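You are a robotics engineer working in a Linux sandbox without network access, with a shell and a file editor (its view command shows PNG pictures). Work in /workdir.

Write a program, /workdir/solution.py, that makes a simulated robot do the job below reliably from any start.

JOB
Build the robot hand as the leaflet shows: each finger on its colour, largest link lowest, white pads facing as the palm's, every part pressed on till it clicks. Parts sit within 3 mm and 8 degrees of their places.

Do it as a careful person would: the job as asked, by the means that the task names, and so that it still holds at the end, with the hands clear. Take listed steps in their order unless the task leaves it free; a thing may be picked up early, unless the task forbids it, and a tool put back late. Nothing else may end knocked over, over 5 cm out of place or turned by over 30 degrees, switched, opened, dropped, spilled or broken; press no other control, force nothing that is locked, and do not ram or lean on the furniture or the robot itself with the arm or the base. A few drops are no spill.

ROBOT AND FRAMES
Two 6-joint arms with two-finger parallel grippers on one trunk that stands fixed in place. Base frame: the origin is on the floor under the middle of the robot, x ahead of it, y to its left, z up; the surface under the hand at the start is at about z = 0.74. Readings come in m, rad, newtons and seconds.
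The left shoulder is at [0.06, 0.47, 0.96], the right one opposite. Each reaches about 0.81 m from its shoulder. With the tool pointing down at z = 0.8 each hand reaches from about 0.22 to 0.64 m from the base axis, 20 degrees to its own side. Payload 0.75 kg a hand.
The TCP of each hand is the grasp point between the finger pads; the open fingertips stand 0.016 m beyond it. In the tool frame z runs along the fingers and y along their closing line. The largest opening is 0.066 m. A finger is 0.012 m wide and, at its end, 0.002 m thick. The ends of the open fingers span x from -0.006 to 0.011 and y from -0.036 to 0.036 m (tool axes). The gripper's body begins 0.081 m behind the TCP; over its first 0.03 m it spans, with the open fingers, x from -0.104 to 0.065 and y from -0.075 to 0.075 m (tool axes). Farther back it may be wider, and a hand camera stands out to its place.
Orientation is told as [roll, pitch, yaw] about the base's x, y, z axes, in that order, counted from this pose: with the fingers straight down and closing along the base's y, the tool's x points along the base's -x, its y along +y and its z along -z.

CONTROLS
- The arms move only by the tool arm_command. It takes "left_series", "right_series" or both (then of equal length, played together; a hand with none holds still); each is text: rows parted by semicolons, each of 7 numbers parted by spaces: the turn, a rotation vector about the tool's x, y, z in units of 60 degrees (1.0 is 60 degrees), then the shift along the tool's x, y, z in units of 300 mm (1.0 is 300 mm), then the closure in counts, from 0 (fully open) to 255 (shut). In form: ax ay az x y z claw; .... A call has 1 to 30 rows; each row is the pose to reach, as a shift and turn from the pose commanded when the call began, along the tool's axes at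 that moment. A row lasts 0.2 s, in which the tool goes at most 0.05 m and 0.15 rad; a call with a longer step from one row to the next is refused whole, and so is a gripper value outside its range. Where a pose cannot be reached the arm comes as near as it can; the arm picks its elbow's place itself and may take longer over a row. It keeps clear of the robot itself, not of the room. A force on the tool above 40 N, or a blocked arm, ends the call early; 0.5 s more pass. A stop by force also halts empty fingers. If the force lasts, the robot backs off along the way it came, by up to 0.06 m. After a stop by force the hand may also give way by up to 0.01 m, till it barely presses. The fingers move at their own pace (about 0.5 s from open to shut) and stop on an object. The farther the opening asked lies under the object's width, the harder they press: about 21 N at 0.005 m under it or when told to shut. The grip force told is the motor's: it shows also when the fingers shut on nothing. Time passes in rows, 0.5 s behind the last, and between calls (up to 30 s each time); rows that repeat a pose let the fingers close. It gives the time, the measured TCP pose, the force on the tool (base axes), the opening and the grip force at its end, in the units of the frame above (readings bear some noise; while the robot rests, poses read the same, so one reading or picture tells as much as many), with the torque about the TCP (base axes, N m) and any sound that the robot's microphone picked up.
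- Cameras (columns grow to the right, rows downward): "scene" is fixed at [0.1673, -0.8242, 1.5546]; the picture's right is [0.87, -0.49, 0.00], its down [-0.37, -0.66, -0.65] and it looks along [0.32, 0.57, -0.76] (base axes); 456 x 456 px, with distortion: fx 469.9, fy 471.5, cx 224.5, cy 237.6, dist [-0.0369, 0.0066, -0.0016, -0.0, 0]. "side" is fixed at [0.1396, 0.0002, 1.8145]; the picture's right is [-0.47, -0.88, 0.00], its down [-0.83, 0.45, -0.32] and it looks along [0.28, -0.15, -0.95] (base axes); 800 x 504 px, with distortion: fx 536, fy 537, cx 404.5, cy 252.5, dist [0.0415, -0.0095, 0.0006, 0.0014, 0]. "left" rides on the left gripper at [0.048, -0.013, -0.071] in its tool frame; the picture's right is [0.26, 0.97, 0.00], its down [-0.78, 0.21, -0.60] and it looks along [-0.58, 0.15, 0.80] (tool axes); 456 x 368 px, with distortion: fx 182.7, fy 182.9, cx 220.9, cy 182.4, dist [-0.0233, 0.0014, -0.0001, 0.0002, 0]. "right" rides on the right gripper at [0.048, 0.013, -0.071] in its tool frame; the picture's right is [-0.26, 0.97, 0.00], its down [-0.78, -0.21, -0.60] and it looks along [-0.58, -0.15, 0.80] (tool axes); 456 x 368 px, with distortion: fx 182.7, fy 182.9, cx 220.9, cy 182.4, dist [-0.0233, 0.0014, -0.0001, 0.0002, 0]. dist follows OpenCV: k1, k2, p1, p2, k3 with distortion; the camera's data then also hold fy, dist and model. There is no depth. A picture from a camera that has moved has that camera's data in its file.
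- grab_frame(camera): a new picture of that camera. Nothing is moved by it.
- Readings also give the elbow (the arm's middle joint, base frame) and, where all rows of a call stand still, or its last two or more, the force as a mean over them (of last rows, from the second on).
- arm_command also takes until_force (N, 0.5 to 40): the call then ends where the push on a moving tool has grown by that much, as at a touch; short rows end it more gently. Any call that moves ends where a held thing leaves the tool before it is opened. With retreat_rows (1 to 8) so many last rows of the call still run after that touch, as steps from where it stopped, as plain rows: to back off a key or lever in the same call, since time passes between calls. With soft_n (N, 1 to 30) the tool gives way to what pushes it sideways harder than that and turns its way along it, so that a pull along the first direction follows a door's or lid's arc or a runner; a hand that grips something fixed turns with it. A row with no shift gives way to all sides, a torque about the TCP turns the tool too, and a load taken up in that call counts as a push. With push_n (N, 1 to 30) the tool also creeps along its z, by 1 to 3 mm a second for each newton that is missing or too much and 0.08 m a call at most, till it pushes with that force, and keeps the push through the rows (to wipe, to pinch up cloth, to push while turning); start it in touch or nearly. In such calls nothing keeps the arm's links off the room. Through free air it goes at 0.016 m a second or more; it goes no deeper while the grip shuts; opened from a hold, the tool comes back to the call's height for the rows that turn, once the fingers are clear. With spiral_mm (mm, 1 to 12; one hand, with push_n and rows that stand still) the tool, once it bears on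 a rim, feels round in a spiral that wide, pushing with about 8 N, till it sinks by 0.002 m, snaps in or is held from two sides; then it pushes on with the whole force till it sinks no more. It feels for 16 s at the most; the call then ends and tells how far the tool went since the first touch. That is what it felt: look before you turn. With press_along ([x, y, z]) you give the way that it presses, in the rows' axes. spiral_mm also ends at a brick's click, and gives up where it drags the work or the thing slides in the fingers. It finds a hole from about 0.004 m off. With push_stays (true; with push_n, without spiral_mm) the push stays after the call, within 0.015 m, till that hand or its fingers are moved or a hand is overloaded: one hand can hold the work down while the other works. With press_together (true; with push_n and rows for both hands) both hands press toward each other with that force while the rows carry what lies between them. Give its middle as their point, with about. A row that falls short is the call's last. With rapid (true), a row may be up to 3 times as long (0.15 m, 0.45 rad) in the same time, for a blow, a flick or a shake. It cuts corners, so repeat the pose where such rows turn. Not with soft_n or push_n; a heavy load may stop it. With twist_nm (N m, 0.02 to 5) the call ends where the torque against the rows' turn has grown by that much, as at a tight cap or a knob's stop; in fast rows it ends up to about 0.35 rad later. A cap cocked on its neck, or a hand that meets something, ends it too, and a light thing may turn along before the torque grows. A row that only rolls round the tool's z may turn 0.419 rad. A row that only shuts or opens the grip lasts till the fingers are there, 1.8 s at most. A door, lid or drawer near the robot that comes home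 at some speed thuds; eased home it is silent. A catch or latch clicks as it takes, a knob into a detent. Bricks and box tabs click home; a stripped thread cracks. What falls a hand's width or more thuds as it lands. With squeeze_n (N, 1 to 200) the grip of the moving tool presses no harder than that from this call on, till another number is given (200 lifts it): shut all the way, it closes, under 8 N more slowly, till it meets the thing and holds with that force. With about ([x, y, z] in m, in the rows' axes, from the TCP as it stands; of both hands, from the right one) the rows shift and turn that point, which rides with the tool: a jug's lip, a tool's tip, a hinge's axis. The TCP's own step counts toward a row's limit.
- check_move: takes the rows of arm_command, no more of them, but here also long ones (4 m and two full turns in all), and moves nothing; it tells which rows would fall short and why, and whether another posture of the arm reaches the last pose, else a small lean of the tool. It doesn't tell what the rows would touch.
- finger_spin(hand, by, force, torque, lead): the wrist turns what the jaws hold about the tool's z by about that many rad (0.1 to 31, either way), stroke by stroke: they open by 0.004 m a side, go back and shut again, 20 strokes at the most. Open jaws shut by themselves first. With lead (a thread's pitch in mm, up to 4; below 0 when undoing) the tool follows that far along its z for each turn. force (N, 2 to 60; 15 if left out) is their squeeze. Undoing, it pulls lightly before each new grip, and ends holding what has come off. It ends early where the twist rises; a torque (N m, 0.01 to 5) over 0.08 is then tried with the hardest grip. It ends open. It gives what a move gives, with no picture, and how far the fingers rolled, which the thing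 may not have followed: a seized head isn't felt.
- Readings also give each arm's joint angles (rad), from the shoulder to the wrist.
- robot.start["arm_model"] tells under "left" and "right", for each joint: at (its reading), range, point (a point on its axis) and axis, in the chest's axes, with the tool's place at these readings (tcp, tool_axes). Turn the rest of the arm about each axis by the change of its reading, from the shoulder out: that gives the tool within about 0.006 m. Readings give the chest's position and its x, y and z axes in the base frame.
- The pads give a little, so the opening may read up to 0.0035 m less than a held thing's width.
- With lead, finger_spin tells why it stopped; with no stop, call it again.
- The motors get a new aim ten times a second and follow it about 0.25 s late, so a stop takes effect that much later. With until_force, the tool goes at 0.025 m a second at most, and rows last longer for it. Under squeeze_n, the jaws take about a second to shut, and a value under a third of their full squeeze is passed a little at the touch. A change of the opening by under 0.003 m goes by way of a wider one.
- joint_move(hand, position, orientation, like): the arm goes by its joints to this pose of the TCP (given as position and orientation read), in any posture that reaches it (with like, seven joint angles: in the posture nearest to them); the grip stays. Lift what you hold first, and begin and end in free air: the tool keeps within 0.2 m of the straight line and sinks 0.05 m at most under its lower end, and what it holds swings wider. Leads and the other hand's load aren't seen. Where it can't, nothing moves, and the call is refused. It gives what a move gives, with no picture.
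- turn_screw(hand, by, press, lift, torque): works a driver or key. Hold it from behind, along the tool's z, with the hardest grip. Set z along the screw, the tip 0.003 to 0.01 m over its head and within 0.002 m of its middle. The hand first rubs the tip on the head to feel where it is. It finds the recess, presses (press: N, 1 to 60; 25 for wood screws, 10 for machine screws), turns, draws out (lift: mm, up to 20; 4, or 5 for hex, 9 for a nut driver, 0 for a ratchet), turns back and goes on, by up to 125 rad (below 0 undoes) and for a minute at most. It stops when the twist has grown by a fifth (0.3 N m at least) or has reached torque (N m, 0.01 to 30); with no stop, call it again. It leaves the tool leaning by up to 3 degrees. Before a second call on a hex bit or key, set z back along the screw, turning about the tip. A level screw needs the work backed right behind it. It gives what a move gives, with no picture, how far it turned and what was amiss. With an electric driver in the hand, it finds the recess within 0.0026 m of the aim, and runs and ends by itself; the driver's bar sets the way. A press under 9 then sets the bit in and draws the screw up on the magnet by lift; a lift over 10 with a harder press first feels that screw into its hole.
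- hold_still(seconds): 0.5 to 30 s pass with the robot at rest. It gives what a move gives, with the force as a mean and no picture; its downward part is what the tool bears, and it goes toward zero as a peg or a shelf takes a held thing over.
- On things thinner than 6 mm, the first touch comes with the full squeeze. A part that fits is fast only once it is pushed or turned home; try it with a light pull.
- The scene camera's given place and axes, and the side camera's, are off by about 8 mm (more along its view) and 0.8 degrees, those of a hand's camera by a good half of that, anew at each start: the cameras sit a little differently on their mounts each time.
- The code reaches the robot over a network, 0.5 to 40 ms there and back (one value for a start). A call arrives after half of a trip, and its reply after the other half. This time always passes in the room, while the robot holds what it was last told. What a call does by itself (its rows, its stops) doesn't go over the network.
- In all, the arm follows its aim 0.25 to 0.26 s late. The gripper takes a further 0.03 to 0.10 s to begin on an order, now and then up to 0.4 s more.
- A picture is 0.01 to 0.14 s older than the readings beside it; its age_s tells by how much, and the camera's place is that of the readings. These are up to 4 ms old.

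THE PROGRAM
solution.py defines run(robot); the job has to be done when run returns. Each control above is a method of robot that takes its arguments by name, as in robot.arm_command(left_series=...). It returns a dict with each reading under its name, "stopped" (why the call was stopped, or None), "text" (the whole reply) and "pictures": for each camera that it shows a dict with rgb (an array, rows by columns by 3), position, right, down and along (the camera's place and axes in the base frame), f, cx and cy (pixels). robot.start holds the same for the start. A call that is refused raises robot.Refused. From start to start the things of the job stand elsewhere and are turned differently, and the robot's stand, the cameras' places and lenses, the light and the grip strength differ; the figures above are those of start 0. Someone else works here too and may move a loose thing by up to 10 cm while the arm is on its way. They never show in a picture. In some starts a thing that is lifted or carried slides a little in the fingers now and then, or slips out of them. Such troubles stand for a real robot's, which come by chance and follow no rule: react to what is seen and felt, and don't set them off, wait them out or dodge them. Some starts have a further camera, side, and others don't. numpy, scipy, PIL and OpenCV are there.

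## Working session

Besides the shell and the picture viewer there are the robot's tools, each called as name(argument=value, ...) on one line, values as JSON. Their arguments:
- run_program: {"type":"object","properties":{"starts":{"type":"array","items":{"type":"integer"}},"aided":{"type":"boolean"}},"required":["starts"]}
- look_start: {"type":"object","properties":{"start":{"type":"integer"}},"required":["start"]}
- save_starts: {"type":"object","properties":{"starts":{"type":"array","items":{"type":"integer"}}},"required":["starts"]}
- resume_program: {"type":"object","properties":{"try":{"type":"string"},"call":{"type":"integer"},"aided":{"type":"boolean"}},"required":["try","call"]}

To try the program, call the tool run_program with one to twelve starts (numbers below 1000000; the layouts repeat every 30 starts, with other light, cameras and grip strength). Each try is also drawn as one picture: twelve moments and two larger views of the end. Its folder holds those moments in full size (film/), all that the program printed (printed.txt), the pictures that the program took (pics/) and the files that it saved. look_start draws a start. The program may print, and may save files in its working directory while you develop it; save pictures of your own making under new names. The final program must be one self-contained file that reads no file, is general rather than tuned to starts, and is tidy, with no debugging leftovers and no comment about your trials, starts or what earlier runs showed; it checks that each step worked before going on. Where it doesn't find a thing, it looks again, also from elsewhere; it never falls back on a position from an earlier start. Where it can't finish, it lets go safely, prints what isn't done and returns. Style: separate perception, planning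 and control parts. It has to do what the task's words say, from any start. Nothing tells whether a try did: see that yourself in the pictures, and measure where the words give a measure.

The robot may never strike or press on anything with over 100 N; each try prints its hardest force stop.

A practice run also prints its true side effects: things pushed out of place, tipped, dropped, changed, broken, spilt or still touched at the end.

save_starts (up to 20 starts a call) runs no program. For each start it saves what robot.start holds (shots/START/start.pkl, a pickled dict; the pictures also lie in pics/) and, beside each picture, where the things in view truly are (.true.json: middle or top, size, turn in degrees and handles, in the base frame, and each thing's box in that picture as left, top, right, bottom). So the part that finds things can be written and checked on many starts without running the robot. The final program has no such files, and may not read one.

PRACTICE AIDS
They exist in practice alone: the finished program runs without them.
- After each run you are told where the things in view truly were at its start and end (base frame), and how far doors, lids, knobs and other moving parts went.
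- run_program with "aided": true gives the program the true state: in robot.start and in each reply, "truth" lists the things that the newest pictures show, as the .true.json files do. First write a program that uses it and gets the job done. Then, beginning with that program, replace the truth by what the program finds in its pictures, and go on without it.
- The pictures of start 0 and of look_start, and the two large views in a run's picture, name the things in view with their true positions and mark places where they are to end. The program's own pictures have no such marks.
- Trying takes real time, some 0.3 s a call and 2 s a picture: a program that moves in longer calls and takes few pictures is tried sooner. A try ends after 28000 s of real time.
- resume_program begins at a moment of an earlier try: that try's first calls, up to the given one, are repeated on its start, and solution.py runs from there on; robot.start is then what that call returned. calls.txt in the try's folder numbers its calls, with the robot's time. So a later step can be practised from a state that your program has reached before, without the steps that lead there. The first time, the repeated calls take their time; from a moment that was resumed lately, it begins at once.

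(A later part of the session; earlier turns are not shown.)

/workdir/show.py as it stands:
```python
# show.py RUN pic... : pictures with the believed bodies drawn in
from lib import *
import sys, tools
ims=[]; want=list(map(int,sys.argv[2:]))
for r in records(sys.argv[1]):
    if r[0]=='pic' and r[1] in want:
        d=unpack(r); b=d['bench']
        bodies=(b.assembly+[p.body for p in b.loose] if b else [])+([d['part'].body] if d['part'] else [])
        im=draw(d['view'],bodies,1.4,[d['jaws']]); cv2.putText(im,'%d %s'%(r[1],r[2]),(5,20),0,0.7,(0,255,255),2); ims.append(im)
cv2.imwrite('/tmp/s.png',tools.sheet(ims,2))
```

run_program(starts=[360,361,362,363,364,365,366,367,368,369,370,371], aided=true)

```text
start 360: the program ran to its end; ended at 856 s after 406 calls; force stops 0; side effects: none; picture: runs/028_start360/film.png
truly, at the start (base frame, m): red knuckle middle [0.316, -0.108, 0.768], turned 91.0 degrees; red long link middle [0.409, -0.369, 0.763], turned -165.0 degrees; red short link middle [0.322, -0.478, 0.758], turned -147.0 degrees; fingertip middle [0.375, 0.035, 0.755], turned -175.0 degrees; green knuckle middle [0.507, 0.212, 0.768], turned 69.0 degrees; green long link middle [0.268, -0.248, 0.763], turned -65.0 degrees; green short link middle [0.555, 0.082, 0.758], turned -100.0 degrees; fingertip middle [0.336, -0.565, 0.755], turned -128.0 degrees; blue knuckle middle [0.492, -0.323, 0.768], turned 162.0 degrees; blue long link middle [0.573, -0.105, 0.763], turned -73.0 degrees; blue short link middle [0.365, 0.08, 0.758], turned -134.0 degrees; fingertip middle [0.25, -0.129, 0.755], turned 157.0 degrees; yellow knuckle middle [0.452, 0.055, 0.768], turned -32.0 degrees; yellow long link middle [0.502, -0.517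, 0.763], turned 13.0 degrees; yellow short link middle [0.26, -0.078, 0.758], turned 88.0 degrees; fingertip middle [0.546, -0.014, 0.755], turned -15.0 degrees
truly, at the end (base frame, m): red knuckle middle [0.427, -0.108, 0.864], turned -90.0 degrees; red long link middle [0.428, -0.108, 0.905], turned -90.0 degrees; red short link middle [0.424, -0.108, 0.935], turned -90.0 degrees; fingertip middle [0.425, -0.16, 0.957], turned 88.0 degrees; green knuckle middle [0.427, -0.16, 0.864], turned -90.0 degrees; green long link middle [0.427, -0.16, 0.905], turned -90.0 degrees; green short link middle [0.424, -0.16, 0.935], turned -90.0 degrees; fingertip middle [0.425, -0.212, 0.957], turned -90.0 degrees; blue knuckle middle [0.427, -0.212, 0.864], turned -90.0 degrees; blue long link middle [0.428, -0.212, 0.905], turned -90.0 degrees; blue short link middle [0.424, -0.212, 0.935], turned -90.0 degrees; fingertip middle [0.425, -0.268, 0.914], turned -84.0 degrees; yellow knuckle middle [0.427, -0.268, 0.821], turned -89.0 degrees; yellow long link middle [0.427, -0.268, 0.861], turned -89.0 degrees; yellow short link middle [0.424, -0.268, 0.892], turned -89.0 degrees; fingertip middle [0.425, -0.108, 0.957], turned -177.0 degrees
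The hand is built.

start 361: the program ran to its end; ended at 1150 s after 476 calls; force stops 0; side effects: none; picture: runs/028_start361/film.png
truly, at the start (base frame, m): red knuckle middle [0.351, -0.22, 0.768], turned -40.0 degrees; red long link middle [0.561, -0.144, 0.763], turned 87.0 degrees; red short link middle [0.295, -0.356, 0.758], turned 49.0 degrees; fingertip middle [0.392, 0.329, 0.755], turned -152.0 degrees; green knuckle middle [0.402, -0.002, 0.768], turned 23.0 degrees; green long link middle [0.617, -0.384, 0.763], turned -111.0 degrees; green short link middle [0.405, 0.072, 0.758], turned 21.0 degrees; fingertip middle [0.471, -0.2, 0.755], turned 155.0 degrees; blue knuckle middle [0.37, -0.388, 0.768], turned 157.0 degrees; blue long link middle [0.49, -0.436, 0.763], turned 70.0 degrees; blue short link middle [0.321, -0.115, 0.758], turned 121.0 degrees; fingertip middle [0.569, -0.093, 0.755], turned -87.0 degrees; yellow knuckle middle [0.5, 0.14, 0.768], turned -164.0 degrees; yellow long link middle [0.439, -0.328, 0.763], turned -36.0 degrees; yellow short link middle [0.623, -0.123, 0.758], turned 146.0 degrees; fingertip middle [0.332, -0.014, 0.755], turned 36.0 degrees
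truly, at the end (base frame, m): red knuckle middle [0.477, -0.008, 0.864], turned -90.0 degrees; red long link middle [0.477, -0.008, 0.905], turned -90.0 degrees; red short link middle [0.474, -0.007, 0.935], turned -90.0 degrees; fingertip middle [0.475, -0.007, 0.957], turned 28.0 degrees; green knuckle middle [0.478, -0.06, 0.864], turned -91.0 degrees; green long link middle [0.478, -0.06, 0.905], turned -90.0 degrees; green short link middle [0.474, -0.06, 0.935], turned -90.0 degrees; fingertip middle [0.475, -0.06, 0.957], turned 77.0 degrees; blue knuckle middle [0.478, -0.112, 0.863], turned -90.0 degrees; blue long link middle [0.478, -0.112, 0.904], turned -90.0 degrees; blue short link middle [0.474, -0.112, 0.935], turned -90.0 degrees; fingertip middle [0.475, -0.112, 0.957], turned 21.0 degrees; yellow knuckle middle [0.478, -0.168, 0.821], turned -90.0 degrees; yellow long link middle [0.478, -0.168, 0.862], turned -90.0 degrees; yellow short link middle [0.474, -0.168, 0.892], turned -91.0 degrees; fingertip middle [0.475, -0.167, 0.914], turned 30.0 degrees
The hand is built.

start 362: the program ran to its end; ended at 987 s after 447 calls; force stops 0; side effects: none; picture: runs/028_start362/film.png
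truly, at the start (base frame, m): red knuckle middle [0.583, -0.237, 0.768], turned -70.0 degrees; red long link middle [0.314, -0.233, 0.763], turned 16.0 degrees; red short link middle [0.566, -0.3, 0.758], turned 100.0 degrees; fingertip middle [0.349, 0.044, 0.755], turned 129.0 degrees; green knuckle middle [0.481, 0.172, 0.768], turned -56.0 degrees; green long link middle [0.39, -0.303, 0.763], turned 130.0 degrees; green short link middle [0.379, -0.095, 0.758], turned 113.0 degrees; fingertip middle [0.425, -0.467, 0.755], turned -65.0 degrees; blue knuckle middle [0.371, -0.246, 0.768], turned -100.0 degrees; blue long link middle [0.326, -0.047, 0.763], turned 77.0 degrees; blue short link middle [0.591, -0.02, 0.758], turned -56.0 degrees; fingertip middle [0.382, 0.396, 0.755], turned 140.0 degrees; yellow knuckle middle [0.474, 0.303, 0.768], turned 141.0 degrees; yellow long link middle [0.306, -0.342, 0.763], turned 172.0 degrees; yellow short link middle [0.539, 0.174, 0.758], turned -166.0 degrees; fingertip middle [0.58, 0.095, 0.755], turned 94.0 degrees
truly, at the end (base frame, m): red knuckle middle [0.478, 0.042, 0.864], turned -90.0 degrees; red long link middle [0.478, 0.042, 0.905], turned -90.0 degrees; red short link middle [0.474, 0.041, 0.935], turned -89.0 degrees; fingertip middle [0.475, -0.062, 0.957], turned -156.0 degrees; green knuckle middle [0.477, -0.01, 0.864], turned -89.0 degrees; green long link middle [0.477, -0.01, 0.904], turned -90.0 degrees; green short link middle [0.474, -0.01, 0.935], turned -90.0 degrees; fingertip middle [0.476, -0.118, 0.914], turned -121.0 degrees; blue knuckle middle [0.477, -0.062, 0.864], turned -89.0 degrees; blue long link middle [0.477, -0.062, 0.905], turned -90.0 degrees; blue short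 link middle [0.474, -0.062, 0.935], turned -89.0 degrees; fingertip middle [0.475, 0.041, 0.957], turned -15.0 degrees; yellow knuckle middle [0.478, -0.118, 0.821], turned -90.0 degrees; yellow long link middle [0.478, -0.118, 0.862], turned -90.0 degrees; yellow short link middle [0.475, -0.118, 0.892], turned -90.0 degrees; fingertip middle [0.475, -0.01, 0.957], turned 89.0 degrees
The hand is built.

start 363: the program ran to its end; ended at 1039 s after 486 calls; force stops 0; side effects: none; picture: runs/028_start363/film.png
truly, at the start (base frame, m): red knuckle middle [0.458, -0.284, 0.768], turned -16.0 degrees; red long link middle [0.4, -0.396, 0.763], turned -86.0 degrees; red short link middle [0.309, -0.237, 0.758], turned 1.0 degrees; fingertip middle [0.61, 0.235, 0.755], turned -86.0 degrees; green knuckle middle [0.347, -0.001, 0.768], turned 115.0 degrees; green long link middle [0.37, -0.241, 0.763], turned 36.0 degrees; green short link middle [0.397, 0.35, 0.758], turned 18.0 degrees; fingertip middle [0.554, -0.134, 0.755], turned -42.0 degrees; blue knuckle middle [0.478, -0.22, 0.768], turned 9.0 degrees; blue long link middle [0.489, -0.164, 0.763], turned -173.0 degrees; blue short link middle [0.33, 0.142, 0.758], turned -150.0 degrees; fingertip middle [0.626, -0.014, 0.755], turned 164.0 degrees; yellow knuckle middle [0.514, 0.463, 0.768], turned -5.0 degrees; yellow long link middle [0.519, -0.37, 0.763], turned 134.0 degrees; yellow short link middle [0.508, 0.201, 0.758], turned 9.0 degrees; fingertip middle [0.366, -0.081, 0.755], turned -29.0 degrees
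truly, at the end (base frame, m): red knuckle middle [0.478, 0.042, 0.863], turned -90.0 degrees; red long link middle [0.478, 0.042, 0.904], turned -89.0 degrees; red short link middle [0.474, 0.042, 0.935], turned -90.0 degrees; fingertip middle [0.475, 0.042, 0.957], turned 179.0 degrees; green knuckle middle [0.477, -0.01, 0.864], turned -90.0 degrees; green long link middle [0.477, -0.01, 0.905], turned -89.0 degrees; green short link middle [0.474, -0.01, 0.935], turned -90.0 degrees; fingertip middle [0.475, -0.01, 0.957], turned -79.0 degrees; blue knuckle middle [0.478, -0.062, 0.864], turned -89.0 degrees; blue long link middle [0.478, -0.062, 0.905], turned -89.0 degrees; blue short link middle [0.474, -0.061, 0.935], turned -89.0 degrees; fingertip middle [0.475, -0.061, 0.957], turned -170.0 degrees; yellow knuckle middle [0.478, -0.118, 0.821], turned -90.0 degrees; yellow long link middle [0.478, -0.118, 0.861], turned -90.0 degrees; yellow short link middle [0.474, -0.118, 0.892], turned -90.0 degrees; fingertip middle [0.475, -0.118, 0.914], turned -20.0 degrees
The hand is built.

start 364: the program ran to its end; ended at 1021 s after 467 calls; force stops 0; side effects: none; picture: runs/028_start364/film.png
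truly, at the start (base frame, m): red knuckle middle [0.532, -0.407, 0.768], turned 33.0 degrees; red long link middle [0.552, -0.17, 0.763], turned -55.0 degrees; red short link middle [0.484, -0.472, 0.758], turned -117.0 degrees; fingertip middle [0.381, 0.171, 0.755], turned 180.0 degrees; green knuckle middle [0.332, 0.132, 0.768], turned 15.0 degrees; green long link middle [0.452, -0.38, 0.763], turned -135.0 degrees; green short link middle [0.265, 0.243, 0.758], turned 122.0 degrees; fingertip middle [0.317, -0.444, 0.755], turned -98.0 degrees; blue knuckle middle [0.504, -0.318, 0.768], turned -87.0 degrees; blue long link middle [0.385, -0.258, 0.763], turned -82.0 degrees; blue short link middle [0.35, 0.047, 0.758], turned -30.0 degrees; fingertip middle [0.549, 0.234, 0.755], turned -164.0 degrees; yellow knuckle middle [0.445, 0.015, 0.768], turned 39.0 degrees; yellow long link middle [0.321, -0.098, 0.763], turned 133.0 degrees; yellow short link middle [0.438, 0.13, 0.758], turned -174.0 degrees; fingertip middle [0.345, -0.185, 0.755], turned -18.0 degrees
truly, at the end (base frame, m): red knuckle middle [0.427, -0.058, 0.863], turned -90.0 degrees; red long link middle [0.427, -0.058, 0.904], turned -90.0 degrees; red short link middle [0.424, -0.058, 0.935], turned -90.0 degrees; fingertip middle [0.425, -0.058, 0.957], turned 78.0 degrees; green knuckle middle [0.427, -0.11, 0.863], turned -90.0 degrees; green long link middle [0.427, -0.11, 0.904], turned -90.0 degrees; green short link middle [0.424, -0.11, 0.935], turned -90.0 degrees; fingertip middle [0.425, -0.218, 0.914], turned -60.0 degrees; blue knuckle middle [0.427, -0.162, 0.864], turned -90.0 degrees; blue long link middle [0.427, -0.162, 0.905], turned -89.0 degrees; blue short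 link middle [0.424, -0.162, 0.935], turned -90.0 degrees; fingertip middle [0.425, -0.11, 0.957], turned 31.0 degrees; yellow knuckle middle [0.427, -0.218, 0.821], turned -90.0 degrees; yellow long link middle [0.427, -0.218, 0.861], turned -90.0 degrees; yellow short link middle [0.424, -0.218, 0.892], turned -90.0 degrees; fingertip middle [0.425, -0.162, 0.957], turned 16.0 degrees
The hand is built.

start 365: the program ran to its end; ended at 1185 s after 531 calls; force stops 0; side effects: none; picture: runs/028_start365/film.png
truly, at the start (base frame, m): red knuckle middle [0.599, -0.344, 0.768], turned -72.0 degrees; red long link middle [0.358, -0.44, 0.763], turned 85.0 degrees; red short link middle [0.581, -0.151, 0.758], turned -58.0 degrees; fingertip middle [0.568, 0.171, 0.755], turned 109.0 degrees; green knuckle middle [0.446, 0.113, 0.768], turned 68.0 degrees; green long link middle [0.546, -0.285, 0.763], turned -65.0 degrees; green short link middle [0.347, 0.314, 0.758], turned -146.0 degrees; fingertip middle [0.359, -0.529, 0.755], turned -130.0 degrees; blue knuckle middle [0.531, -0.504, 0.768], turned 70.0 degrees; blue long link middle [0.524, -0.398, 0.763], turned -33.0 degrees; blue short link middle [0.268, 0.107, 0.758], turned -81.0 degrees; fingertip middle [0.325, 0.195, 0.755], turned -95.0 degrees; yellow knuckle middle [0.268, 0.168, 0.768], turned 175.0 degrees; yellow long link middle [0.478, -0.335, 0.763], turned -142.0 degrees; yellow short link middle [0.561, -0.051, 0.758], turned -76.0 degrees; fingertip middle [0.334, -0.241, 0.755], turned 122.0 degrees
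truly, at the end (base frame, m): red knuckle middle [0.427, -0.058, 0.863], turned -91.0 degrees; red long link middle [0.427, -0.058, 0.904], turned -90.0 degrees; red short link middle [0.424, -0.058, 0.935], turned -91.0 degrees; fingertip middle [0.425, -0.058, 0.957], turned 145.0 degrees; green knuckle middle [0.427, -0.11, 0.864], turned -90.0 degrees; green long link middle [0.427, -0.11, 0.905], turned -90.0 degrees; green short link middle [0.424, -0.11, 0.935], turned -90.0 degrees; fingertip middle [0.425, -0.162, 0.957], turned -163.0 degrees; blue knuckle middle [0.427, -0.162, 0.863], turned -91.0 degrees; blue long link middle [0.427, -0.162, 0.904], turned -91.0 degrees; blue short link middle [0.424, -0.162, 0.935], turned -90.0 degrees; fingertip middle [0.425, -0.11, 0.957], turned 163.0 degrees; yellow knuckle middle [0.427, -0.218, 0.82], turned -90.0 degrees; yellow long link middle [0.427, -0.218, 0.861], turned -90.0 degrees; yellow short link middle [0.424, -0.218, 0.892], turned -90.0 degrees; fingertip middle [0.425, -0.218, 0.914], turned 99.0 degrees
The hand is built.

start 366: the program ran to its end; ended at 1012 s after 471 calls; force stops 0; side effects: none; picture: runs/028_start366/film.png
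truly, at the start (base frame, m): red knuckle middle [0.436, -0.31, 0.768], turned 5.0 degrees; red long link middle [0.402, -0.382, 0.763], turned 47.0 degrees; red short link middle [0.261, -0.057, 0.758], turned 144.0 degrees; fingertip middle [0.614, 0.235, 0.755], turned 48.0 degrees; green knuckle middle [0.26, 0.125, 0.768], turned 150.0 degrees; green long link middle [0.488, -0.181, 0.763], turned -104.0 degrees; green short link middle [0.285, -0.006, 0.758], turned 29.0 degrees; fingertip middle [0.422, -0.196, 0.755], turned -115.0 degrees; blue knuckle middle [0.25, -0.183, 0.768], turned 158.0 degrees; blue long link middle [0.423, -0.13, 0.763], turned -148.0 degrees; blue short link middle [0.53, 0.183, 0.758], turned -93.0 degrees; fingertip middle [0.375, 0.396, 0.755], turned -156.0 degrees; yellow knuckle middle [0.277, 0.427, 0.768], turned -119.0 degrees; yellow long link middle [0.273, -0.119, 0.763], turned -18.0 degrees; yellow short link middle [0.32, 0.253, 0.758], turned -143.0 degrees; fingertip middle [0.509, 0.252, 0.755], turned 107.0 degrees
truly, at the end (base frame, m): red knuckle middle [0.378, 0.042, 0.864], turned -90.0 degrees; red long link middle [0.377, 0.042, 0.904], turned -90.0 degrees; red short link middle [0.374, 0.042, 0.935], turned -90.0 degrees; fingertip middle [0.375, -0.062, 0.957], turned -28.0 degrees; green knuckle middle [0.378, -0.01, 0.864], turned -90.0 degrees; green long link middle [0.378, -0.01, 0.905], turned -91.0 degrees; green short link middle [0.375, -0.011, 0.935], turned -90.0 degrees; fingertip middle [0.375, -0.119, 0.914], turned 137.0 degrees; blue knuckle middle [0.377, -0.062, 0.864], turned -90.0 degrees; blue long link middle [0.377, -0.062, 0.904], turned -90.0 degrees; blue short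 link middle [0.374, -0.062, 0.935], turned -89.0 degrees; fingertip middle [0.375, 0.041, 0.957], turned -44.0 degrees; yellow knuckle middle [0.377, -0.118, 0.821], turned -90.0 degrees; yellow long link middle [0.378, -0.118, 0.862], turned -91.0 degrees; yellow short link middle [0.374, -0.119, 0.892], turned -90.0 degrees; fingertip middle [0.376, -0.011, 0.957], turned 35.0 degrees
The hand is built.

start 367: the program ran to its end; ended at 1061 s after 486 calls; force stops 0; side effects: none; picture: runs/028_start367/film.png
truly, at the start (base frame, m): red knuckle middle [0.387, 0.009, 0.768], turned 168.0 degrees; red long link middle [0.439, -0.325, 0.763], turned 71.0 degrees; red short link middle [0.499, -0.412, 0.758], turned -177.0 degrees; fingertip middle [0.307, 0.176, 0.755], turned 57.0 degrees; green knuckle middle [0.514, 0.052, 0.768], turned -157.0 degrees; green long link middle [0.318, -0.077, 0.763], turned -100.0 degrees; green short link middle [0.304, 0.052, 0.758], turned 151.0 degrees; fingertip middle [0.325, -0.326, 0.755], turned 139.0 degrees; blue knuckle middle [0.409, -0.214, 0.768], turned -134.0 degrees; blue long link middle [0.518, -0.234, 0.763], turned -151.0 degrees; blue short link middle [0.538, 0.209, 0.758], turned -97.0 degrees; fingertip middle [0.462, 0.143, 0.755], turned 92.0 degrees; yellow knuckle middle [0.435, 0.222, 0.768], turned -112.0 degrees; yellow long link middle [0.509, -0.332, 0.763], turned -1.0 degrees; yellow short link middle [0.616, -0.091, 0.758], turned 27.0 degrees; fingertip middle [0.596, -0.204, 0.755], turned -99.0 degrees
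truly, at the end (base frame, m): red knuckle middle [0.477, -0.058, 0.863], turned -91.0 degrees; red long link middle [0.478, -0.058, 0.904], turned -90.0 degrees; red short link middle [0.474, -0.058, 0.935], turned -89.0 degrees; fingertip middle [0.475, -0.11, 0.957], turned -33.0 degrees; green knuckle middle [0.477, -0.11, 0.863], turned -91.0 degrees; green long link middle [0.477, -0.11, 0.904], turned -91.0 degrees; green short link middle [0.474, -0.11, 0.935], turned -91.0 degrees; fingertip middle [0.475, -0.218, 0.914], turned 165.0 degrees; blue knuckle middle [0.477, -0.162, 0.864], turned -90.0 degrees; blue long link middle [0.477, -0.162, 0.904], turned -90.0 degrees; blue short link middle [0.474, -0.162, 0.935], turned -91.0 degrees; fingertip middle [0.475, -0.058, 0.957], turned -22.0 degrees; yellow knuckle middle [0.477, -0.218, 0.82], turned -91.0 degrees; yellow long link middle [0.477, -0.218, 0.861], turned -91.0 degrees; yellow short link middle [0.474, -0.218, 0.892], turned -90.0 degrees; fingertip middle [0.475, -0.162, 0.957], turned -178.0 degrees
The hand is built.

start 368: the program ran to its end; ended at 931 s after 440 calls; force stops 0; side effects: none; picture: runs/028_start368/film.png
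truly, at the start (base frame, m): red knuckle middle [0.293, -0.086, 0.768], turned 60.0 degrees; red long link middle [0.332, 0.038, 0.763], turned 96.0 degrees; red short link middle [0.31, -0.299, 0.758], turned 128.0 degrees; fingertip middle [0.422, 0.19, 0.755], turned 100.0 degrees; green knuckle middle [0.541, 0.09, 0.768], turned -90.0 degrees; green long link middle [0.422, -0.131, 0.763], turned 85.0 degrees; green short link middle [0.271, -0.016, 0.758], turned -64.0 degrees; fingertip middle [0.387, -0.206, 0.755], turned 39.0 degrees; blue knuckle middle [0.445, -0.394, 0.768], turned 142.0 degrees; blue long link middle [0.504, -0.124, 0.763], turned 114.0 degrees; blue short link middle [0.336, 0.323, 0.758], turned 149.0 degrees; fingertip middle [0.283, 0.041, 0.755], turned -74.0 degrees; yellow knuckle middle [0.323, 0.156, 0.768], turned -63.0 degrees; yellow long link middle [0.511, -0.204, 0.763], turned 121.0 degrees; yellow short link middle [0.244, 0.25, 0.758], turned -157.0 degrees; fingertip middle [0.53, 0.282, 0.755], turned 142.0 degrees
truly, at the end (base frame, m): red knuckle middle [0.428, 0.092, 0.863], turned -90.0 degrees; red long link middle [0.427, 0.092, 0.904], turned -91.0 degrees; red short link middle [0.424, 0.092, 0.935], turned -92.0 degrees; fingertip middle [0.425, 0.092, 0.957], turned -152.0 degrees; green knuckle middle [0.428, 0.04, 0.863], turned -90.0 degrees; green long link middle [0.428, 0.04, 0.904], turned -90.0 degrees; green short link middle [0.424, 0.04, 0.935], turned -90.0 degrees; fingertip middle [0.425, -0.068, 0.914], turned 61.0 degrees; blue knuckle middle [0.427, -0.012, 0.863], turned -91.0 degrees; blue long link middle [0.427, -0.012, 0.904], turned -90.0 degrees; blue short link middle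 [0.424, -0.012, 0.935], turned -90.0 degrees; fingertip middle [0.425, 0.04, 0.957], turned 132.0 degrees; yellow knuckle middle [0.428, -0.068, 0.821], turned -90.0 degrees; yellow long link middle [0.428, -0.068, 0.861], turned -90.0 degrees; yellow short link middle [0.424, -0.068, 0.892], turned -90.0 degrees; fingertip middle [0.425, -0.012, 0.957], turned 148.0 degrees
The hand is built.

start 369: the program ran to its end; ended at 965 s after 430 calls; force stops 0; side effects: none; picture: runs/028_start369/film.png
truly, at the start (base frame, m): red knuckle middle [0.315, -0.304, 0.768], turned -124.0 degrees; red long link middle [0.361, -0.46, 0.763], turned -76.0 degrees; red short link middle [0.536, -0.293, 0.758], turned 102.0 degrees; fingertip middle [0.465, 0.003, 0.755], turned -82.0 degrees; green knuckle middle [0.389, 0.054, 0.768], turned -99.0 degrees; green long link middle [0.481, -0.266, 0.763], turned 41.0 degrees; green short link middle [0.309, -0.224, 0.758], turned -31.0 degrees; fingertip middle [0.308, -0.113, 0.755], turned 145.0 degrees; blue knuckle middle [0.571, -0.117, 0.768], turned -100.0 degrees; blue long link middle [0.552, -0.354, 0.763], turned -129.0 degrees; blue short link middle [0.624, 0.012, 0.758], turned -138.0 degrees; fingertip middle [0.376, 0.118, 0.755], turned 135.0 degrees; yellow knuckle middle [0.651, 0.235, 0.768], turned -155.0 degrees; yellow long link middle [0.488, -0.397, 0.763], turned 136.0 degrees; yellow short link middle [0.376, -0.163, 0.758], turned 144.0 degrees; fingertip middle [0.574, -0.225, 0.755], turned -110.0 degrees
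truly, at the end (base frame, m): red knuckle middle [0.478, -0.058, 0.863], turned -91.0 degrees; red long link middle [0.478, -0.058, 0.904], turned -90.0 degrees; red short link middle [0.474, -0.058, 0.935], turned -90.0 degrees; fingertip middle [0.475, -0.11, 0.957], turned -121.0 degrees; green knuckle middle [0.477, -0.11, 0.864], turned -91.0 degrees; green long link middle [0.477, -0.11, 0.904], turned -91.0 degrees; green short link middle [0.474, -0.11, 0.935], turned -90.0 degrees; fingertip middle [0.475, -0.218, 0.914], turned 123.0 degrees; blue knuckle middle [0.478, -0.162, 0.864], turned -90.0 degrees; blue long link middle [0.478, -0.162, 0.905], turned -90.0 degrees; blue short link middle [0.474, -0.162, 0.935], turned -90.0 degrees; fingertip middle [0.475, -0.058, 0.957], turned -104.0 degrees; yellow knuckle middle [0.478, -0.218, 0.821], turned -90.0 degrees; yellow long link middle [0.478, -0.218, 0.861], turned -90.0 degrees; yellow short link middle [0.474, -0.218, 0.892], turned -90.0 degrees; fingertip middle [0.475, -0.162, 0.957], turned -66.0 degrees
The hand is built.

start 370: the program ran to its end; ended at 1632 s after 597 calls; force stops 0; side effects: none; picture: runs/028_start370/film.png
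truly, at the start (base frame, m): red knuckle middle [0.34, -0.342, 0.768], turned -71.0 degrees; red long link middle [0.281, -0.432, 0.763], turned -122.0 degrees; red short link middle [0.511, -0.222, 0.758], turned 157.0 degrees; fingertip middle [0.47, -0.142, 0.755], turned 172.0 degrees; green knuckle middle [0.315, 0.154, 0.768], turned 130.0 degrees; green long link middle [0.39, -0.638, 0.763], turned -81.0 degrees; green short link middle [0.362, -0.013, 0.758], turned 74.0 degrees; fingertip middle [0.436, -0.469, 0.755], turned 173.0 degrees; blue knuckle middle [0.218, -0.598, 0.768], turned -130.0 degrees; blue long link middle [0.487, -0.295, 0.763], turned -81.0 degrees; blue short link middle [0.387, 0.066, 0.758], turned -80.0 degrees; fingertip middle [0.302, -0.058, 0.755], turned 32.0 degrees; yellow knuckle middle [0.508, -0.047, 0.768], turned -51.0 degrees; yellow long link middle [0.457, -0.361, 0.763], turned -162.0 degrees; yellow short link middle [0.209, -0.194, 0.758], turned 130.0 degrees; fingertip middle [0.299, 0.22, 0.755], turned 95.0 degrees
truly, at the end (base frame, m): red knuckle middle [0.377, -0.108, 0.864], turned -90.0 degrees; red long link middle [0.377, -0.108, 0.905], turned -91.0 degrees; red short link middle [0.374, -0.108, 0.935], turned -91.0 degrees; fingertip middle [0.375, -0.212, 0.957], turned 118.0 degrees; green knuckle middle [0.378, -0.16, 0.864], turned -91.0 degrees; green long link middle [0.378, -0.16, 0.905], turned -90.0 degrees; green short link middle [0.375, -0.16, 0.935], turned -90.0 degrees; fingertip middle [0.375, -0.268, 0.914], turned -163.0 degrees; blue knuckle middle [0.378, -0.212, 0.863], turned -90.0 degrees; blue long link middle [0.378, -0.212, 0.904], turned -90.0 degrees; blue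 short link middle [0.374, -0.212, 0.935], turned -89.0 degrees; fingertip middle [0.376, -0.16, 0.957], turned 163.0 degrees; yellow knuckle middle [0.378, -0.268, 0.82], turned -90.0 degrees; yellow long link middle [0.378, -0.268, 0.861], turned -90.0 degrees; yellow short link middle [0.374, -0.268, 0.892], turned -90.0 degrees; fingertip middle [0.375, -0.108, 0.957], turned -46.0 degrees
The hand is built.

start 371: the program ran to its end; ended at 1228 s after 543 calls; force stops 0; side effects: none; picture: runs/028_start371/film.png
truly, at the start (base frame, m): red knuckle middle [0.274, -0.217, 0.768], turned 133.0 degrees; red long link middle [0.354, -0.302, 0.763], turned -14.0 degrees; red short link middle [0.5, -0.246, 0.758], turned -125.0 degrees; fingertip middle [0.271, -0.062, 0.755], turned -54.0 degrees; green knuckle middle [0.532, -0.15, 0.768], turned -161.0 degrees; green long link middle [0.522, -0.487, 0.763], turned 12.0 degrees; green short link middle [0.547, 0.165, 0.758], turned 150.0 degrees; fingertip middle [0.411, -0.35, 0.755], turned 52.0 degrees; blue knuckle middle [0.266, -0.341, 0.768], turned 103.0 degrees; blue long link middle [0.45, -0.525, 0.763], turned 93.0 degrees; blue short link middle [0.445, 0.096, 0.758], turned 64.0 degrees; fingertip middle [0.367, 0.029, 0.755], turned -153.0 degrees; yellow knuckle middle [0.323, 0.169, 0.768], turned 149.0 degrees; yellow long link middle [0.363, -0.579, 0.763], turned -159.0 degrees; yellow short link middle [0.533, -0.084, 0.758], turned -56.0 degrees; fingertip middle [0.298, -0.01, 0.755], turned -58.0 degrees
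truly, at the end (base frame, m): red knuckle middle [0.428, -0.058, 0.864], turned -90.0 degrees; red long link middle [0.428, -0.058, 0.905], turned -90.0 degrees; red short link middle [0.424, -0.058, 0.935], turned -90.0 degrees; fingertip middle [0.425, -0.162, 0.957], turned -84.0 degrees; green knuckle middle [0.427, -0.11, 0.864], turned -90.0 degrees; green long link middle [0.427, -0.11, 0.905], turned -90.0 degrees; green short link middle [0.424, -0.111, 0.935], turned -90.0 degrees; fingertip middle [0.425, -0.111, 0.957], turned 133.0 degrees; blue knuckle middle [0.427, -0.162, 0.864], turned -90.0 degrees; blue long link middle [0.428, -0.162, 0.905], turned -90.0 degrees; blue short link middle [0.424, -0.162, 0.935], turned -90.0 degrees; fingertip middle [0.425, -0.058, 0.957], turned 164.0 degrees; yellow knuckle middle [0.427, -0.218, 0.82], turned -90.0 degrees; yellow long link middle [0.427, -0.218, 0.861], turned -90.0 degrees; yellow short link middle [0.424, -0.218, 0.892], turned -90.0 degrees; fingertip middle [0.425, -0.218, 0.914], turned -100.0 degrees
The hand is built.
```

```bash
cd /workdir && cp -r src /tmp/src_028 && for d in runs/028_*; do echo "== $d $(grep -c retry $d/log.txt) retries, $(grep -c ' lean ' $d/log.txt) leans"; grep -E "MISHAP|replanned|gone|END" $d/log.txt | cut -c1-120; done; wc -l /tmp/c.txt; grep -v ' ok ' /tmp/c.txt | cut -c1-330; grep -h ' ok ' /tmp/c.txt | grep '(' | cut -c1-200
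```

```text
== runs/028_start360 0 retries, 4 leans
1228 552.2 c261 p44 replanned (False, np.float64(3.559058775499477))
1918 856.2 c406 p63 END cpu 236
== runs/028_start361 2 retries, 4 leans
 710 238.6 c72 p24 MISHAP stopped in row 7 (left hand): the held thing left the tool; the commanded pose is now the meas
1508 584.0 c211 p43 replanned (True, np.float64(0.16692936947771164))
2497 1150.3 c476 p73 END cpu 381
== runs/028_start362 1 retries, 4 leans
 555 201.3 c60 p23 replanned (False, np.float64(3.984394167789233))
1784 855.4 c400 p60 replanned (True, np.float64(1.0087775470099507))
1821 863.3 c402 p61 replanned (True, np.float64(0.41578921046514866))
2101 986.8 c447 p67 END cpu 257
== runs/028_start363 1 retries, 4 leans
2178 1038.8 c486 p74 END cpu 261
== runs/028_start364 2 retries, 8 leans
1726 776.1 c370 p57 replanned (False, np.float64(3.608401181697877))
1866 855.2 c407 p62 replanned (True, np.float64(0.3098498342349199))
2011 897.4 c424 p65 replanned (False, np.float64(3.7845824276762916))
2254 1021.0 c467 p74 END cpu 294
== runs/028_start365 0 retries, 4 leans
 472 178.4 c54 p23 gone yellow short link [562.6 -58.7 758. ] 3.49
 483 183.3 c56 p24 gone yellow short link [588.6 -78.7 758. ] 5.62
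 508 197.6 c65 p25 MISHAP the jaws came down on something
 767 289.8 c94 p30 MISHAP stopped in row 6 (left hand): the held thing left the tool; the commanded pose is now the meas
 914 337.0 c106 p34 gone fingertip [330.7 191.  755. ] 6.36
1172 467.7 c163 p44 MISHAP stopped in row 6 (right hand): the held thing left the tool; the commanded pose is now the me
1524 633.6 c237 p55 replanned (True, np.float64(0.03135714626491633))
2482 1185.3 c531 p92 END cpu 348
== runs/028_start366 0 retries, 8 leans
1144 544.1 c260 p50 MISHAP the arm does not get to its pose
1853 880.3 c430 p69 replanned (False, np.float64(4.578627421915544))
1878 888.5 c432 p70 replanned (False, np.float64(4.425465509489456))
2167 1012.2 c471 p79 END cpu 283
== runs/028_start367 2 retries, 4 leans
 530 189.8 c61 p22 replanned (False, np.float64(4.090022883373636))
 711 264.8 c92 p29 gone yellow knuckle [351.3 121.7 768.5] 4.66
1133 438.6 c165 p41 replanned (True, np.float64(0.14712887040035938))
1377 551.3 c222 p47 MISHAP stopped in row 5 (right hand): the arm was blocked; the commanded pose is now the measured on
1402 560.6 c227 p48 replanned (False, np.float64(3.020173748894817))
2371 1060.8 c486 p78 END cpu 324
== runs/028_start368 0 retries, 4 leans
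1925 931.2 c440 p67 END cpu 220
== runs/028_start369 0 retries, 4 leans
1185 572.8 c263 p45 gone blue short link [622.6  20.  758. ] 2.44
2038 965.4 c430 p68 END cpu 256
== runs/028_start370 0 retries, 4 leans
 676 267.9 c97 p36 MISHAP stopped in row 11 (right hand): the held thing left the tool; the commanded pose is now the me
2193 688.3 c210 p56 replanned (False, np.float64(4.182228985596549))
2725 1103.5 c397 p80 MISHAP stopped in row 11 (right hand): the held thing left the tool; the commanded pose is now the 
2928 1204.1 c418 p85 replanned (False, np.float64(5.133293600168938))
3560 1632.0 c597 p112 END cpu 795
== runs/028_start371 0 retries, 4 leans
 415 124.5 c43 p17 gone fingertip [379.1  29.1 755. ] 4.36
 755 280.1 c96 p33 gone fingertip [375.7  28.6 755. ] 7.37
1102 383.7 c120 p44 gone fingertip [307.8  -9.5 755. ] 3.67
1102 383.7 c120 p44 gone fingertip [378.1  29.2 756.6] 0.53
1265 463.1 c150 p56 gone fingertip [800.3 260.7 755. ] 0.44
2531 1227.6 c543 p108 END cpu 377
67 /tmp/c.txt
207 ok t190  r29*>(12) R0 L42 r25*>(9) R30 L15 | R0 R15 L30 R42 | R30 R15 l15> R30 L30 | R0 R15 L30 l15> L30 |
233 ok t63  r38*>(11) R0 l15> R15 R30 L15 | R15 l0> R15 l42> R30 R42 | R15 R15 L30 R52 | R0 R30 L30 L52 |
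250 ok t21  r43*>(9) R0 R0 R0 R0 | R0 R30 l30> R0 L30 | R30 l15> R0 R0 R0 | R0 R15 L42 L30 |
251 ok t58  r15> l46*>(23) R0 R15 l0> L30 r0> L30 | R0 R15 R30 L15 | l0> R15 L42 R30 L15 | R0 L42 L30 L52 |
252 ok t47  l48*>(10) R0 R15 L30 L15 | l15> R15 R15 L30 l15> L15 | R0 L42 R30 R52 | R15 L42 L42 r15> L30 |
```

```bash
cd /workdir && grep -B16 -A8 "MISHAP" runs/028_start367/log.txt | cut -c1-260; echo; grep -B10 -A6 "MISHAP" runs/028_start366/log.txt | cut -c1-220; echo; grep -B10 -A6 "came down" runs/028_start365/log.txt | cut -c1-220; cat t86.py
```

```text
1282 499.7 c198 p45 examine yellow long link [   0.  -254.5 -135.9 -255.7] [  0.  -76.7 -22.8 -80.6] [98.2 52.9 89.3 51.8]
1282 499.7 c198 p45 STEP yellow long link right final cost -0.5 face 0 tilt -0 h 21 [ 514.5 -335.8  763.2]  upright [  0.  -90.  -72.8 -90. ]
1290 511.5 c201 p45    grip [-0.3  0.1 -0.3] [ 0.  -0.1  0.4] F [0.6 0.6 1.4]
1303 518.5 c205 p46 assembly 0.96 [ 0.1 -0.6 -1.1] [-0.2 -0.3 -0.2]
1304 518.5 c205 p46 in hand 0.91 [ 0.2  0.  -1.3] [-0.3 -0.6 -0.2] gap 32.8
1304 518.5 c205 p46 support 0.91 [ 0.  -0.1 -0. ]
1308 521.6 c207 p46    above [-0.7 -0.9 13.7] [0. 0. 0.] F [-1.3 -2.6  0. ]
1309 522.7 c208 p46    on peg [0.8 0.2 8.1] [ 0.  -0.2  0. ] F [-0.2  0.   4.7]
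1311 524.0 c209 p46    press 7 False [ 0.8 -0.   5.7] [ 0.  -0.3  0. ] F [0.1 0.1 8.3]
1313 525.4 c210 p46   reply ['heard: snap']
1313 525.4 c210 p46    press 11 True [0.6 0.  1.3] [-0.1 -0.2 -0. ] F [0.  0.  9.7]
1315 526.7 c211 p46    flatten [0.5 0.1 0.5] [-0.1 -0.3 -0. ] F [ 2.2  0.9 16.4]
1355 535.9 c216 p47 examine blue long link [   0.  -107.9  -37.8  -92.4] [  0.  -39.7  -0.7 -59.5] [99.7 51.4 89.3 47.5]
1360 535.9 c216 p47 STEP blue long link right relay cost 4.6 face 90 tilt 30 h 21 [ 524.6 -237.9  763.8]  upright [  0.  -89.7 -38.5 -90. ]
1367 545.8 c219 p47    grip [-2.5 -0.4 -3.1] [0.  0.5 0.1] F [-3.2 -0.2  1. ]
1377 551.3 c222 p47   reply ['stopped in row 5 (right hand): the arm was blocked; the commanded pose is now the measured one']
1377 551.3 c222 p47 MISHAP stopped in row 5 (right hand): the arm was blocked; the commanded pose is now the measured one
1400 560.6 c227 p48 in hand 0.94 [0.6 0.4 0.4] [ -2.4 -13.3  -0.1] gap 27.1
1402 560.6 c227 p48 replanned (False, np.float64(3.020173748894817))
1408 564.4 c229 p49 in hand 0.93 [-0.  0.  0.] [-0.1  0.  -0. ] gap 27.1
1413 567.9 c231 p49    down [0.2 0.  1.5] [ 0.2 -0.3 -0.1] F [-2.5 -3.1 12. ]
1427 574.2 c236 p50 examine blue long link [   0.  -143.7  -56.2 -127. ] [  0.  -96.1 -18.9 -69.9] [97.5 42.4 89.7 41.9]
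1427 574.2 c236 p50 STEP blue long link right final cost -0.6 face 90 tilt -0 h 21 [ 310.  -240.3  762.7]  upright [  0.  -90.  -68.9 -90. ]
1432 579.5 c239 p50    grip [ 0.5 -0.9  0.8] [ 0.1 -0.2 -0.4] F [ 0.2 -0.2  0.9]
1462 585.8 c243 p51 assembly 0.66 [ 0.9 -0.4 -1.4] [0.6 0.2 0.4]

1075 505.7 c240 p48    press 11 True [-0.2  0.6  0.7] [ 0.2  0.2 -0. ] F [ 4.3  6.7 15.5]
1077 507.0 c241 p48    flatten [-0.1  0.9  0.7] [ 0.2  0.2 -0. ] F [-4.7 -5.5  9.2]
1089 510.8 c244 p48 calibrated l n11 med 0.9 max 2.1 [-0.1 -0.1  0.   0.3 -0.3 -1. ] r n14 med 0.7 max 1.6 [-0.9 -0.3 -0.2  2.5  0.7  1.3] [375.4 -10.2 740.6]
1089 510.8 c244 p48 BENCH long link leaflet (array([ 597.3, -217.1]), -11) blue short link [531. 180.] w6; fingertip [507. 253.] w6; fingertip [ 421. -196.] w22; yellow short link [321. 252.] w20; red short link [262. -5
1110 522.6 c247 p49 examine yellow short link [  0.  -57.3 -42.4 -44.7] [ -1.2 -12.    0.  -18.7] [98.  40.6 97.8 38.5]
1111 522.6 c247 p49 STEP yellow short link left final cost 1.4 face 0 tilt -30 h 14 [319.5 252.5 757.3]  upright [  0.  -60.8 -41.2 -62.2]
1115 527.1 c250 p49    grip [ 1.1 -0.1 -0. ] [0.1 0.1 0.1] F [-2.7  1.3  1.4]
1131 534.7 c254 p50 assembly 0.95 [ 1.2 -0.8 -0.1] [-0.4  0.1 -0.2]
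1132 534.7 c254 p50 in hand 0.93 [ 0.5  0.  -1.5] [0.1 0.6 0. ] gap 23.1
1132 534.7 c254 p50 support 0.90 [-0.  0.  0.]
1144 544.1 c260 p50 MISHAP the arm does not get to its pose
1160 550.6 c265 p51 in hand 0.94 [-0.1  0.   0.2] [-0.1  0.2 -0.1] gap 23.1
1171 554.8 c267 p51    down [ 2.6 -1.2  1.3] [-0.2 -0.3  0. ] F [-1.8  5.7  3.6]
1196 568.9 c273 p52 examine yellow short link [  0.  -70.3 -41.4 -67.2] [ -1.5 -13.7   0.   -9. ] [94.3 66.6 96.2 58.6]
1196 568.9 c273 p52 STEP yellow short link right final cost -0.5 face -180 tilt -0 h 14 [ 273.5 -163.7  757.1]  upright [  0.  -62.2 -39.9 -57.5]
1201 575.1 c276 p52    grip [ 0.3 -1.1  0.1] [-0.2  0.2 -0.1] F [0.8 0.6 1.6]
1216 580.3 c280 p53 assembly 0.88 [-0.1  1.   0.6] [-0.6 -0.1 -0.2]

 225 120.7 c41 p17 calibrated r n9 med 0.8 max 2.5 [-1.1  0.  -0.3  0.3  2.4 -1.7] l n8 med 1.3 max 11.7 [-2.7  0.4 -0.5  4.4 -3.  -1.1] [ 424.8 -116.1  740.8]
 445 173.3 c52 p22 BENCH survey leaflet (array([ 656.8, -428.1]), -1) green knuckle [451. 107.] w12; blue long link [ 519. -405.] w16; yellow long link [ 473. -340.] w9; red short link [ 580. -158.] w17; yellow short lin
 446 173.3 c52 p22 room yellow short link [562.6 -58.7 758. ] inf 23.24
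 472 178.4 c54 p23 gone yellow short link [562.6 -58.7 758. ] 3.49
 473 178.4 c54 p23 room yellow short link [588.6 -78.7 758. ] inf 37.49
 483 183.3 c56 p24 gone yellow short link [588.6 -78.7 758. ] 5.62
 484 183.3 c56 p24 room yellow short link [613.8 -96.4 758. ] inf 38.96
 494 185.7 c58 p25 examine yellow short link [  0.  -21.9 -38.8 -36.9] [  0.  -28.8 -25.3 -37.4] [ 99.7  41.5 100.   47.5]
 498 185.7 c58 p25 STEP yellow short link right relay cost 4.0 face 90 tilt -30 h 14 [615.4 -96.1 757.6]  upright [  0.  -50.7 -64.1 -74.3]
 508 197.6 c65 p25    grip [3.7 2.5 7.8] [ 0.7 -0.8  0.1] F [1.  0.9 1.1]
 508 197.6 c65 p25 MISHAP the jaws came down on something
 642 221.0 c72 p27 identify ['sh', 'sh', 'sh', 'sh', 'sh', 'sh', 'sh', 'sh', 'sh', 'sh', 'sh'] [472.7 472.3 418.1 439.6 432.4 388.4 472.7 413.5 442.1 405.9 384. ] [97.8 97.4 78.2 82.2 71.5 64.3 97.8 83.5 88.  76.8 71. ]
 643 221.0 c72 p27 examine yellow short link [0. 0. 0. 0.] [  0.  -18.2 -23.8 -19.7] [98.4 80.2 97.8 78.2]
 644 221.0 c72 p27 examine yellow short link [  0.  -18.2 -23.8 -19.7] [  0.  -26.4  -7.1 -18.1] [95.7 65.9 87.4 74.8]
 644 221.0 c72 p27 studied yellow short link [614.  -92.8 757.6] True [  0.  -44.6 -30.9 -37.9]
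 645 221.0 c72 p27 room yellow short link [614.  -92.8 757.6] inf 22.40
 676 238.3 c74 p28 examine yellow short link [  0.  -55.4 -46.5 -53.1] [  0.  -24.5 -23.2 -29.6] [95.1 53.9 94.6 56. ]
from lib import *
import sys
run=sys.argv[1]; lo,hi=map(int,sys.argv[2:4]); name=sys.argv[4]
n=0
for r in records(run):
    if r[0]=='pic':
        n=r[1]
        if lo<=n<=hi:
            d=unpack(r)
            print('pic',n,d['side'],[ (t['centre'],t.get('turn'),t.get('tilt')) for t in d['truth'] or [] if t['name']==name], 'errors',np.degrees(r[5]).round(1))
            err=r[5]
    elif r[0]=='move' and lo<=n<hi:
        _,c,side,cmd,rd,tr,bias,F,T,gap,rows,extra=r
        t=forward(side,rd+err)
        print('  c',c,side,'pinch',(1000*apply(t,PINCH)).round(1),'F',np.round(F,1),'gap %.1f'%(1000*gap),rows,extra, np.degrees(rd).round(0))
```

```bash
cd /workdir && OMP_NUM_THREADS=1 python t86.py 028_start367 47 48 "blue long link" | cut -c1-200; OMP_NUM_THREADS=1 python t86.py 028_start366 50 51 "yellow short link" | cut -c1-200;  OMP_NUM_THREADS=1 python t86.py 028_start365 25 26 "yellow short link" | cut -c1-200; OMP_NUM_THREADS=1 python show.py 028_start367 47 48
```

```text
pic 47 right [([0.518, -0.234, 0.763], None, 0)] errors [-0.4 -0.1 -0.  -0.1 -1.2  2.1]
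  c 217 right pinch [ 522.3 -235.2  792. ] F [-1.1  0.7  3.6] gap 41.0 4 [] [15. 49. 68. 31. 75. 63.]
  c 218 right pinch [ 525.  -235.7  781.5] F [-3.8 -1.   0.4] gap 40.8 4 [] [15. 51. 67. 31. 74. 62.]
  c 219 right pinch [ 520.9 -236.1  758.2] F [-3.2 -0.2  1. ] gap 40.8 6 [] [15. 53. 68. 31. 72. 61.]
  c 220 right pinch [ 521.1 -236.   758.1] F [ 0.9 -1.1  4.2] gap 27.0 2 [] [15. 53. 68. 31. 72. 61.]
  c 221 right pinch [ 517.1 -240.3  796.3] F [ 19.2   6.7 -21.6] gap 27.1 6 [] [15. 49. 67. 29. 78. 66.]
  c 222 right pinch [ 503.  -244.7  839.8] F [-2.8 -0.9  0.2] gap 27.1 25 ['stopped in row 5 (right hand): the arm was blocked; the commanded pose is now the measured one'] [15. 49. 60. 28. 92. 73.]
  c 223 right pinch [ 503.2 -244.9  843. ] F [-6.2 -2.  -0.3] gap 27.1 2 [] [15. 49. 59. 28. 93. 74.]
  c 224 right pinch [ 506.5 -242.7  896.3] F [ 1.1  0.  -1.2] gap 27.1 5 [] [15. 46. 55. 29. 99. 77.]
  c 226 right pinch [ 306.9 -242.5  832.2] F [0.6 0.1 2.2] gap 27.1 22 [] [ 47.  29.  97.  -7.  85. -13.]
pic 48 right [([0.302, -0.238, 0.837], None, 13)] errors [-0.4 -0.1 -0.  -0.1 -1.2  2.1]
pic 50 left [([0.371, -0.114, 0.947], None, 1)] errors [-0.1 -0.1  0.   0.3 -0.3 -1. ]
  c 255 left pinch [ 375.9 -118.7  917.2] F [-0.9 -0.5  1.4] gap 23.1 3 [] [-57.  53.  35. -18.  67.  38.]
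  c 256 left pinch [ 374.2 -118.2  898.2] F [ 1.  -1.5  1.6] gap 23.1 5 [] [-57.  55.  35. -18.  66.  39.]
  c 257 left pinch [ 374.5 -119.4  915.2] F [ 1.9 -3.4 -1.2] gap 23.1 4 [] [-57.  55.  32. -18.  69.  38.]
  c 258 left pinch [ 375.6 -120.4  907.4] F [ 4.6 -6.4  0.2] gap 23.1 4 [] [-57.  54.  34. -18.  67.  39.]
  c 259 left pinch [ 376.4 -120.4  923.1] F [ 4.8 -8.1  0. ] gap 23.1 2 [] [-57.  53.  35. -18.  67.  38.]
  c 260 left pinch [ 374.5 -117.3  898.2] F [-3.5  4.6  0.4] gap 23.1 9 [] [-56.  54.  37. -19.  65.  39.]
  c 261 left pinch [ 374.6 -117.3  898.2] F [-3.   5.3 -0.2] gap 23.1 2 [] [-56.  54.  37. -19.  65.  39.]
  c 262 left pinch [ 371.5 -110.6  928.3] F [ 0.2  0.1 -1.7] gap 23.1 5 [] [-56.  54.  30. -18.  73.  36.]
  c 264 left pinch [ 266.3 -161.9  816. ] F [ 0.6 -0.7  1.9] gap 23.1 7 [] [-68.  54.  54. -16.  45.  31.]
pic 51 left [([0.266, -0.161, 0.819], None, 1)] errors [-0.1 -0.1  0.   0.3 -0.3 -1. ]
pic 25 right [([0.613, -0.087, 0.758], None, 0)] errors [-1.1  0.  -0.3  0.3  2.4 -1.7]
  c 59 right pinch [613.7 -92.1 780.4] F [-3.9 -3.2  1. ] gap 36.3 3 [] [ 41.  63.  42. -23.  51.  50.]
  c 60 right pinch [616.6 -93.5 768.2] F [-4.1 -3.8  2. ] gap 36.3 4 [] [ 41.  64.  41. -23.  50.  51.]
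  c 61 right pinch [615.2 -95.8 781. ] F [ 5.7  5.8 -1.9] gap 36.3 3 [] [ 41.  63.  42. -23.  51.  50.]
  c 62 right pinch [614.3 -97.5 765.8] F [-4.  -2.2  0.8] gap 36.3 7 [] [ 41.  64.  43. -23.  50.  50.]
  c 63 right pinch [618.6 -94.6 784.9] F [ 5.3  4.8 -2.8] gap 36.3 4 [] [ 40.  63.  41. -23.  51.  50.]
  c 64 right pinch [616.6 -97.  766.6] F [-2.7 -3.2  2. ] gap 36.3 9 [] [ 40.  64.  42. -23.  49.  51.]
  c 65 right pinch [620.1 -93.5 762. ] F [1.  0.9 1.1] gap 36.3 5 [] [ 40.  65.  41. -24.  48.  51.]
  c 66 right pinch [619.9 -93.7 761.6] F [-0.5  0.1  1.3] gap 36.3 2 [] [ 40.  65.  41. -24.  48.  51.]
  c 67 right pinch [620.8 -93.3 803.3] F [ 0.   1.5 -2.3] gap 36.3 5 [] [ 40.  61.  41. -23.  52.  49.]
  c 69 right pinch [508.3 -85.1 876.9] F [ 4.4  4.6 -1.7] gap 65.9 5 [] [ 54.  41.  71. -46.  56.  57.]
pic 26 right [([0.613, -0.087, 0.758], None, 0)] errors [-1.1  0.  -0.3  0.3  2.4 -1.7]
```

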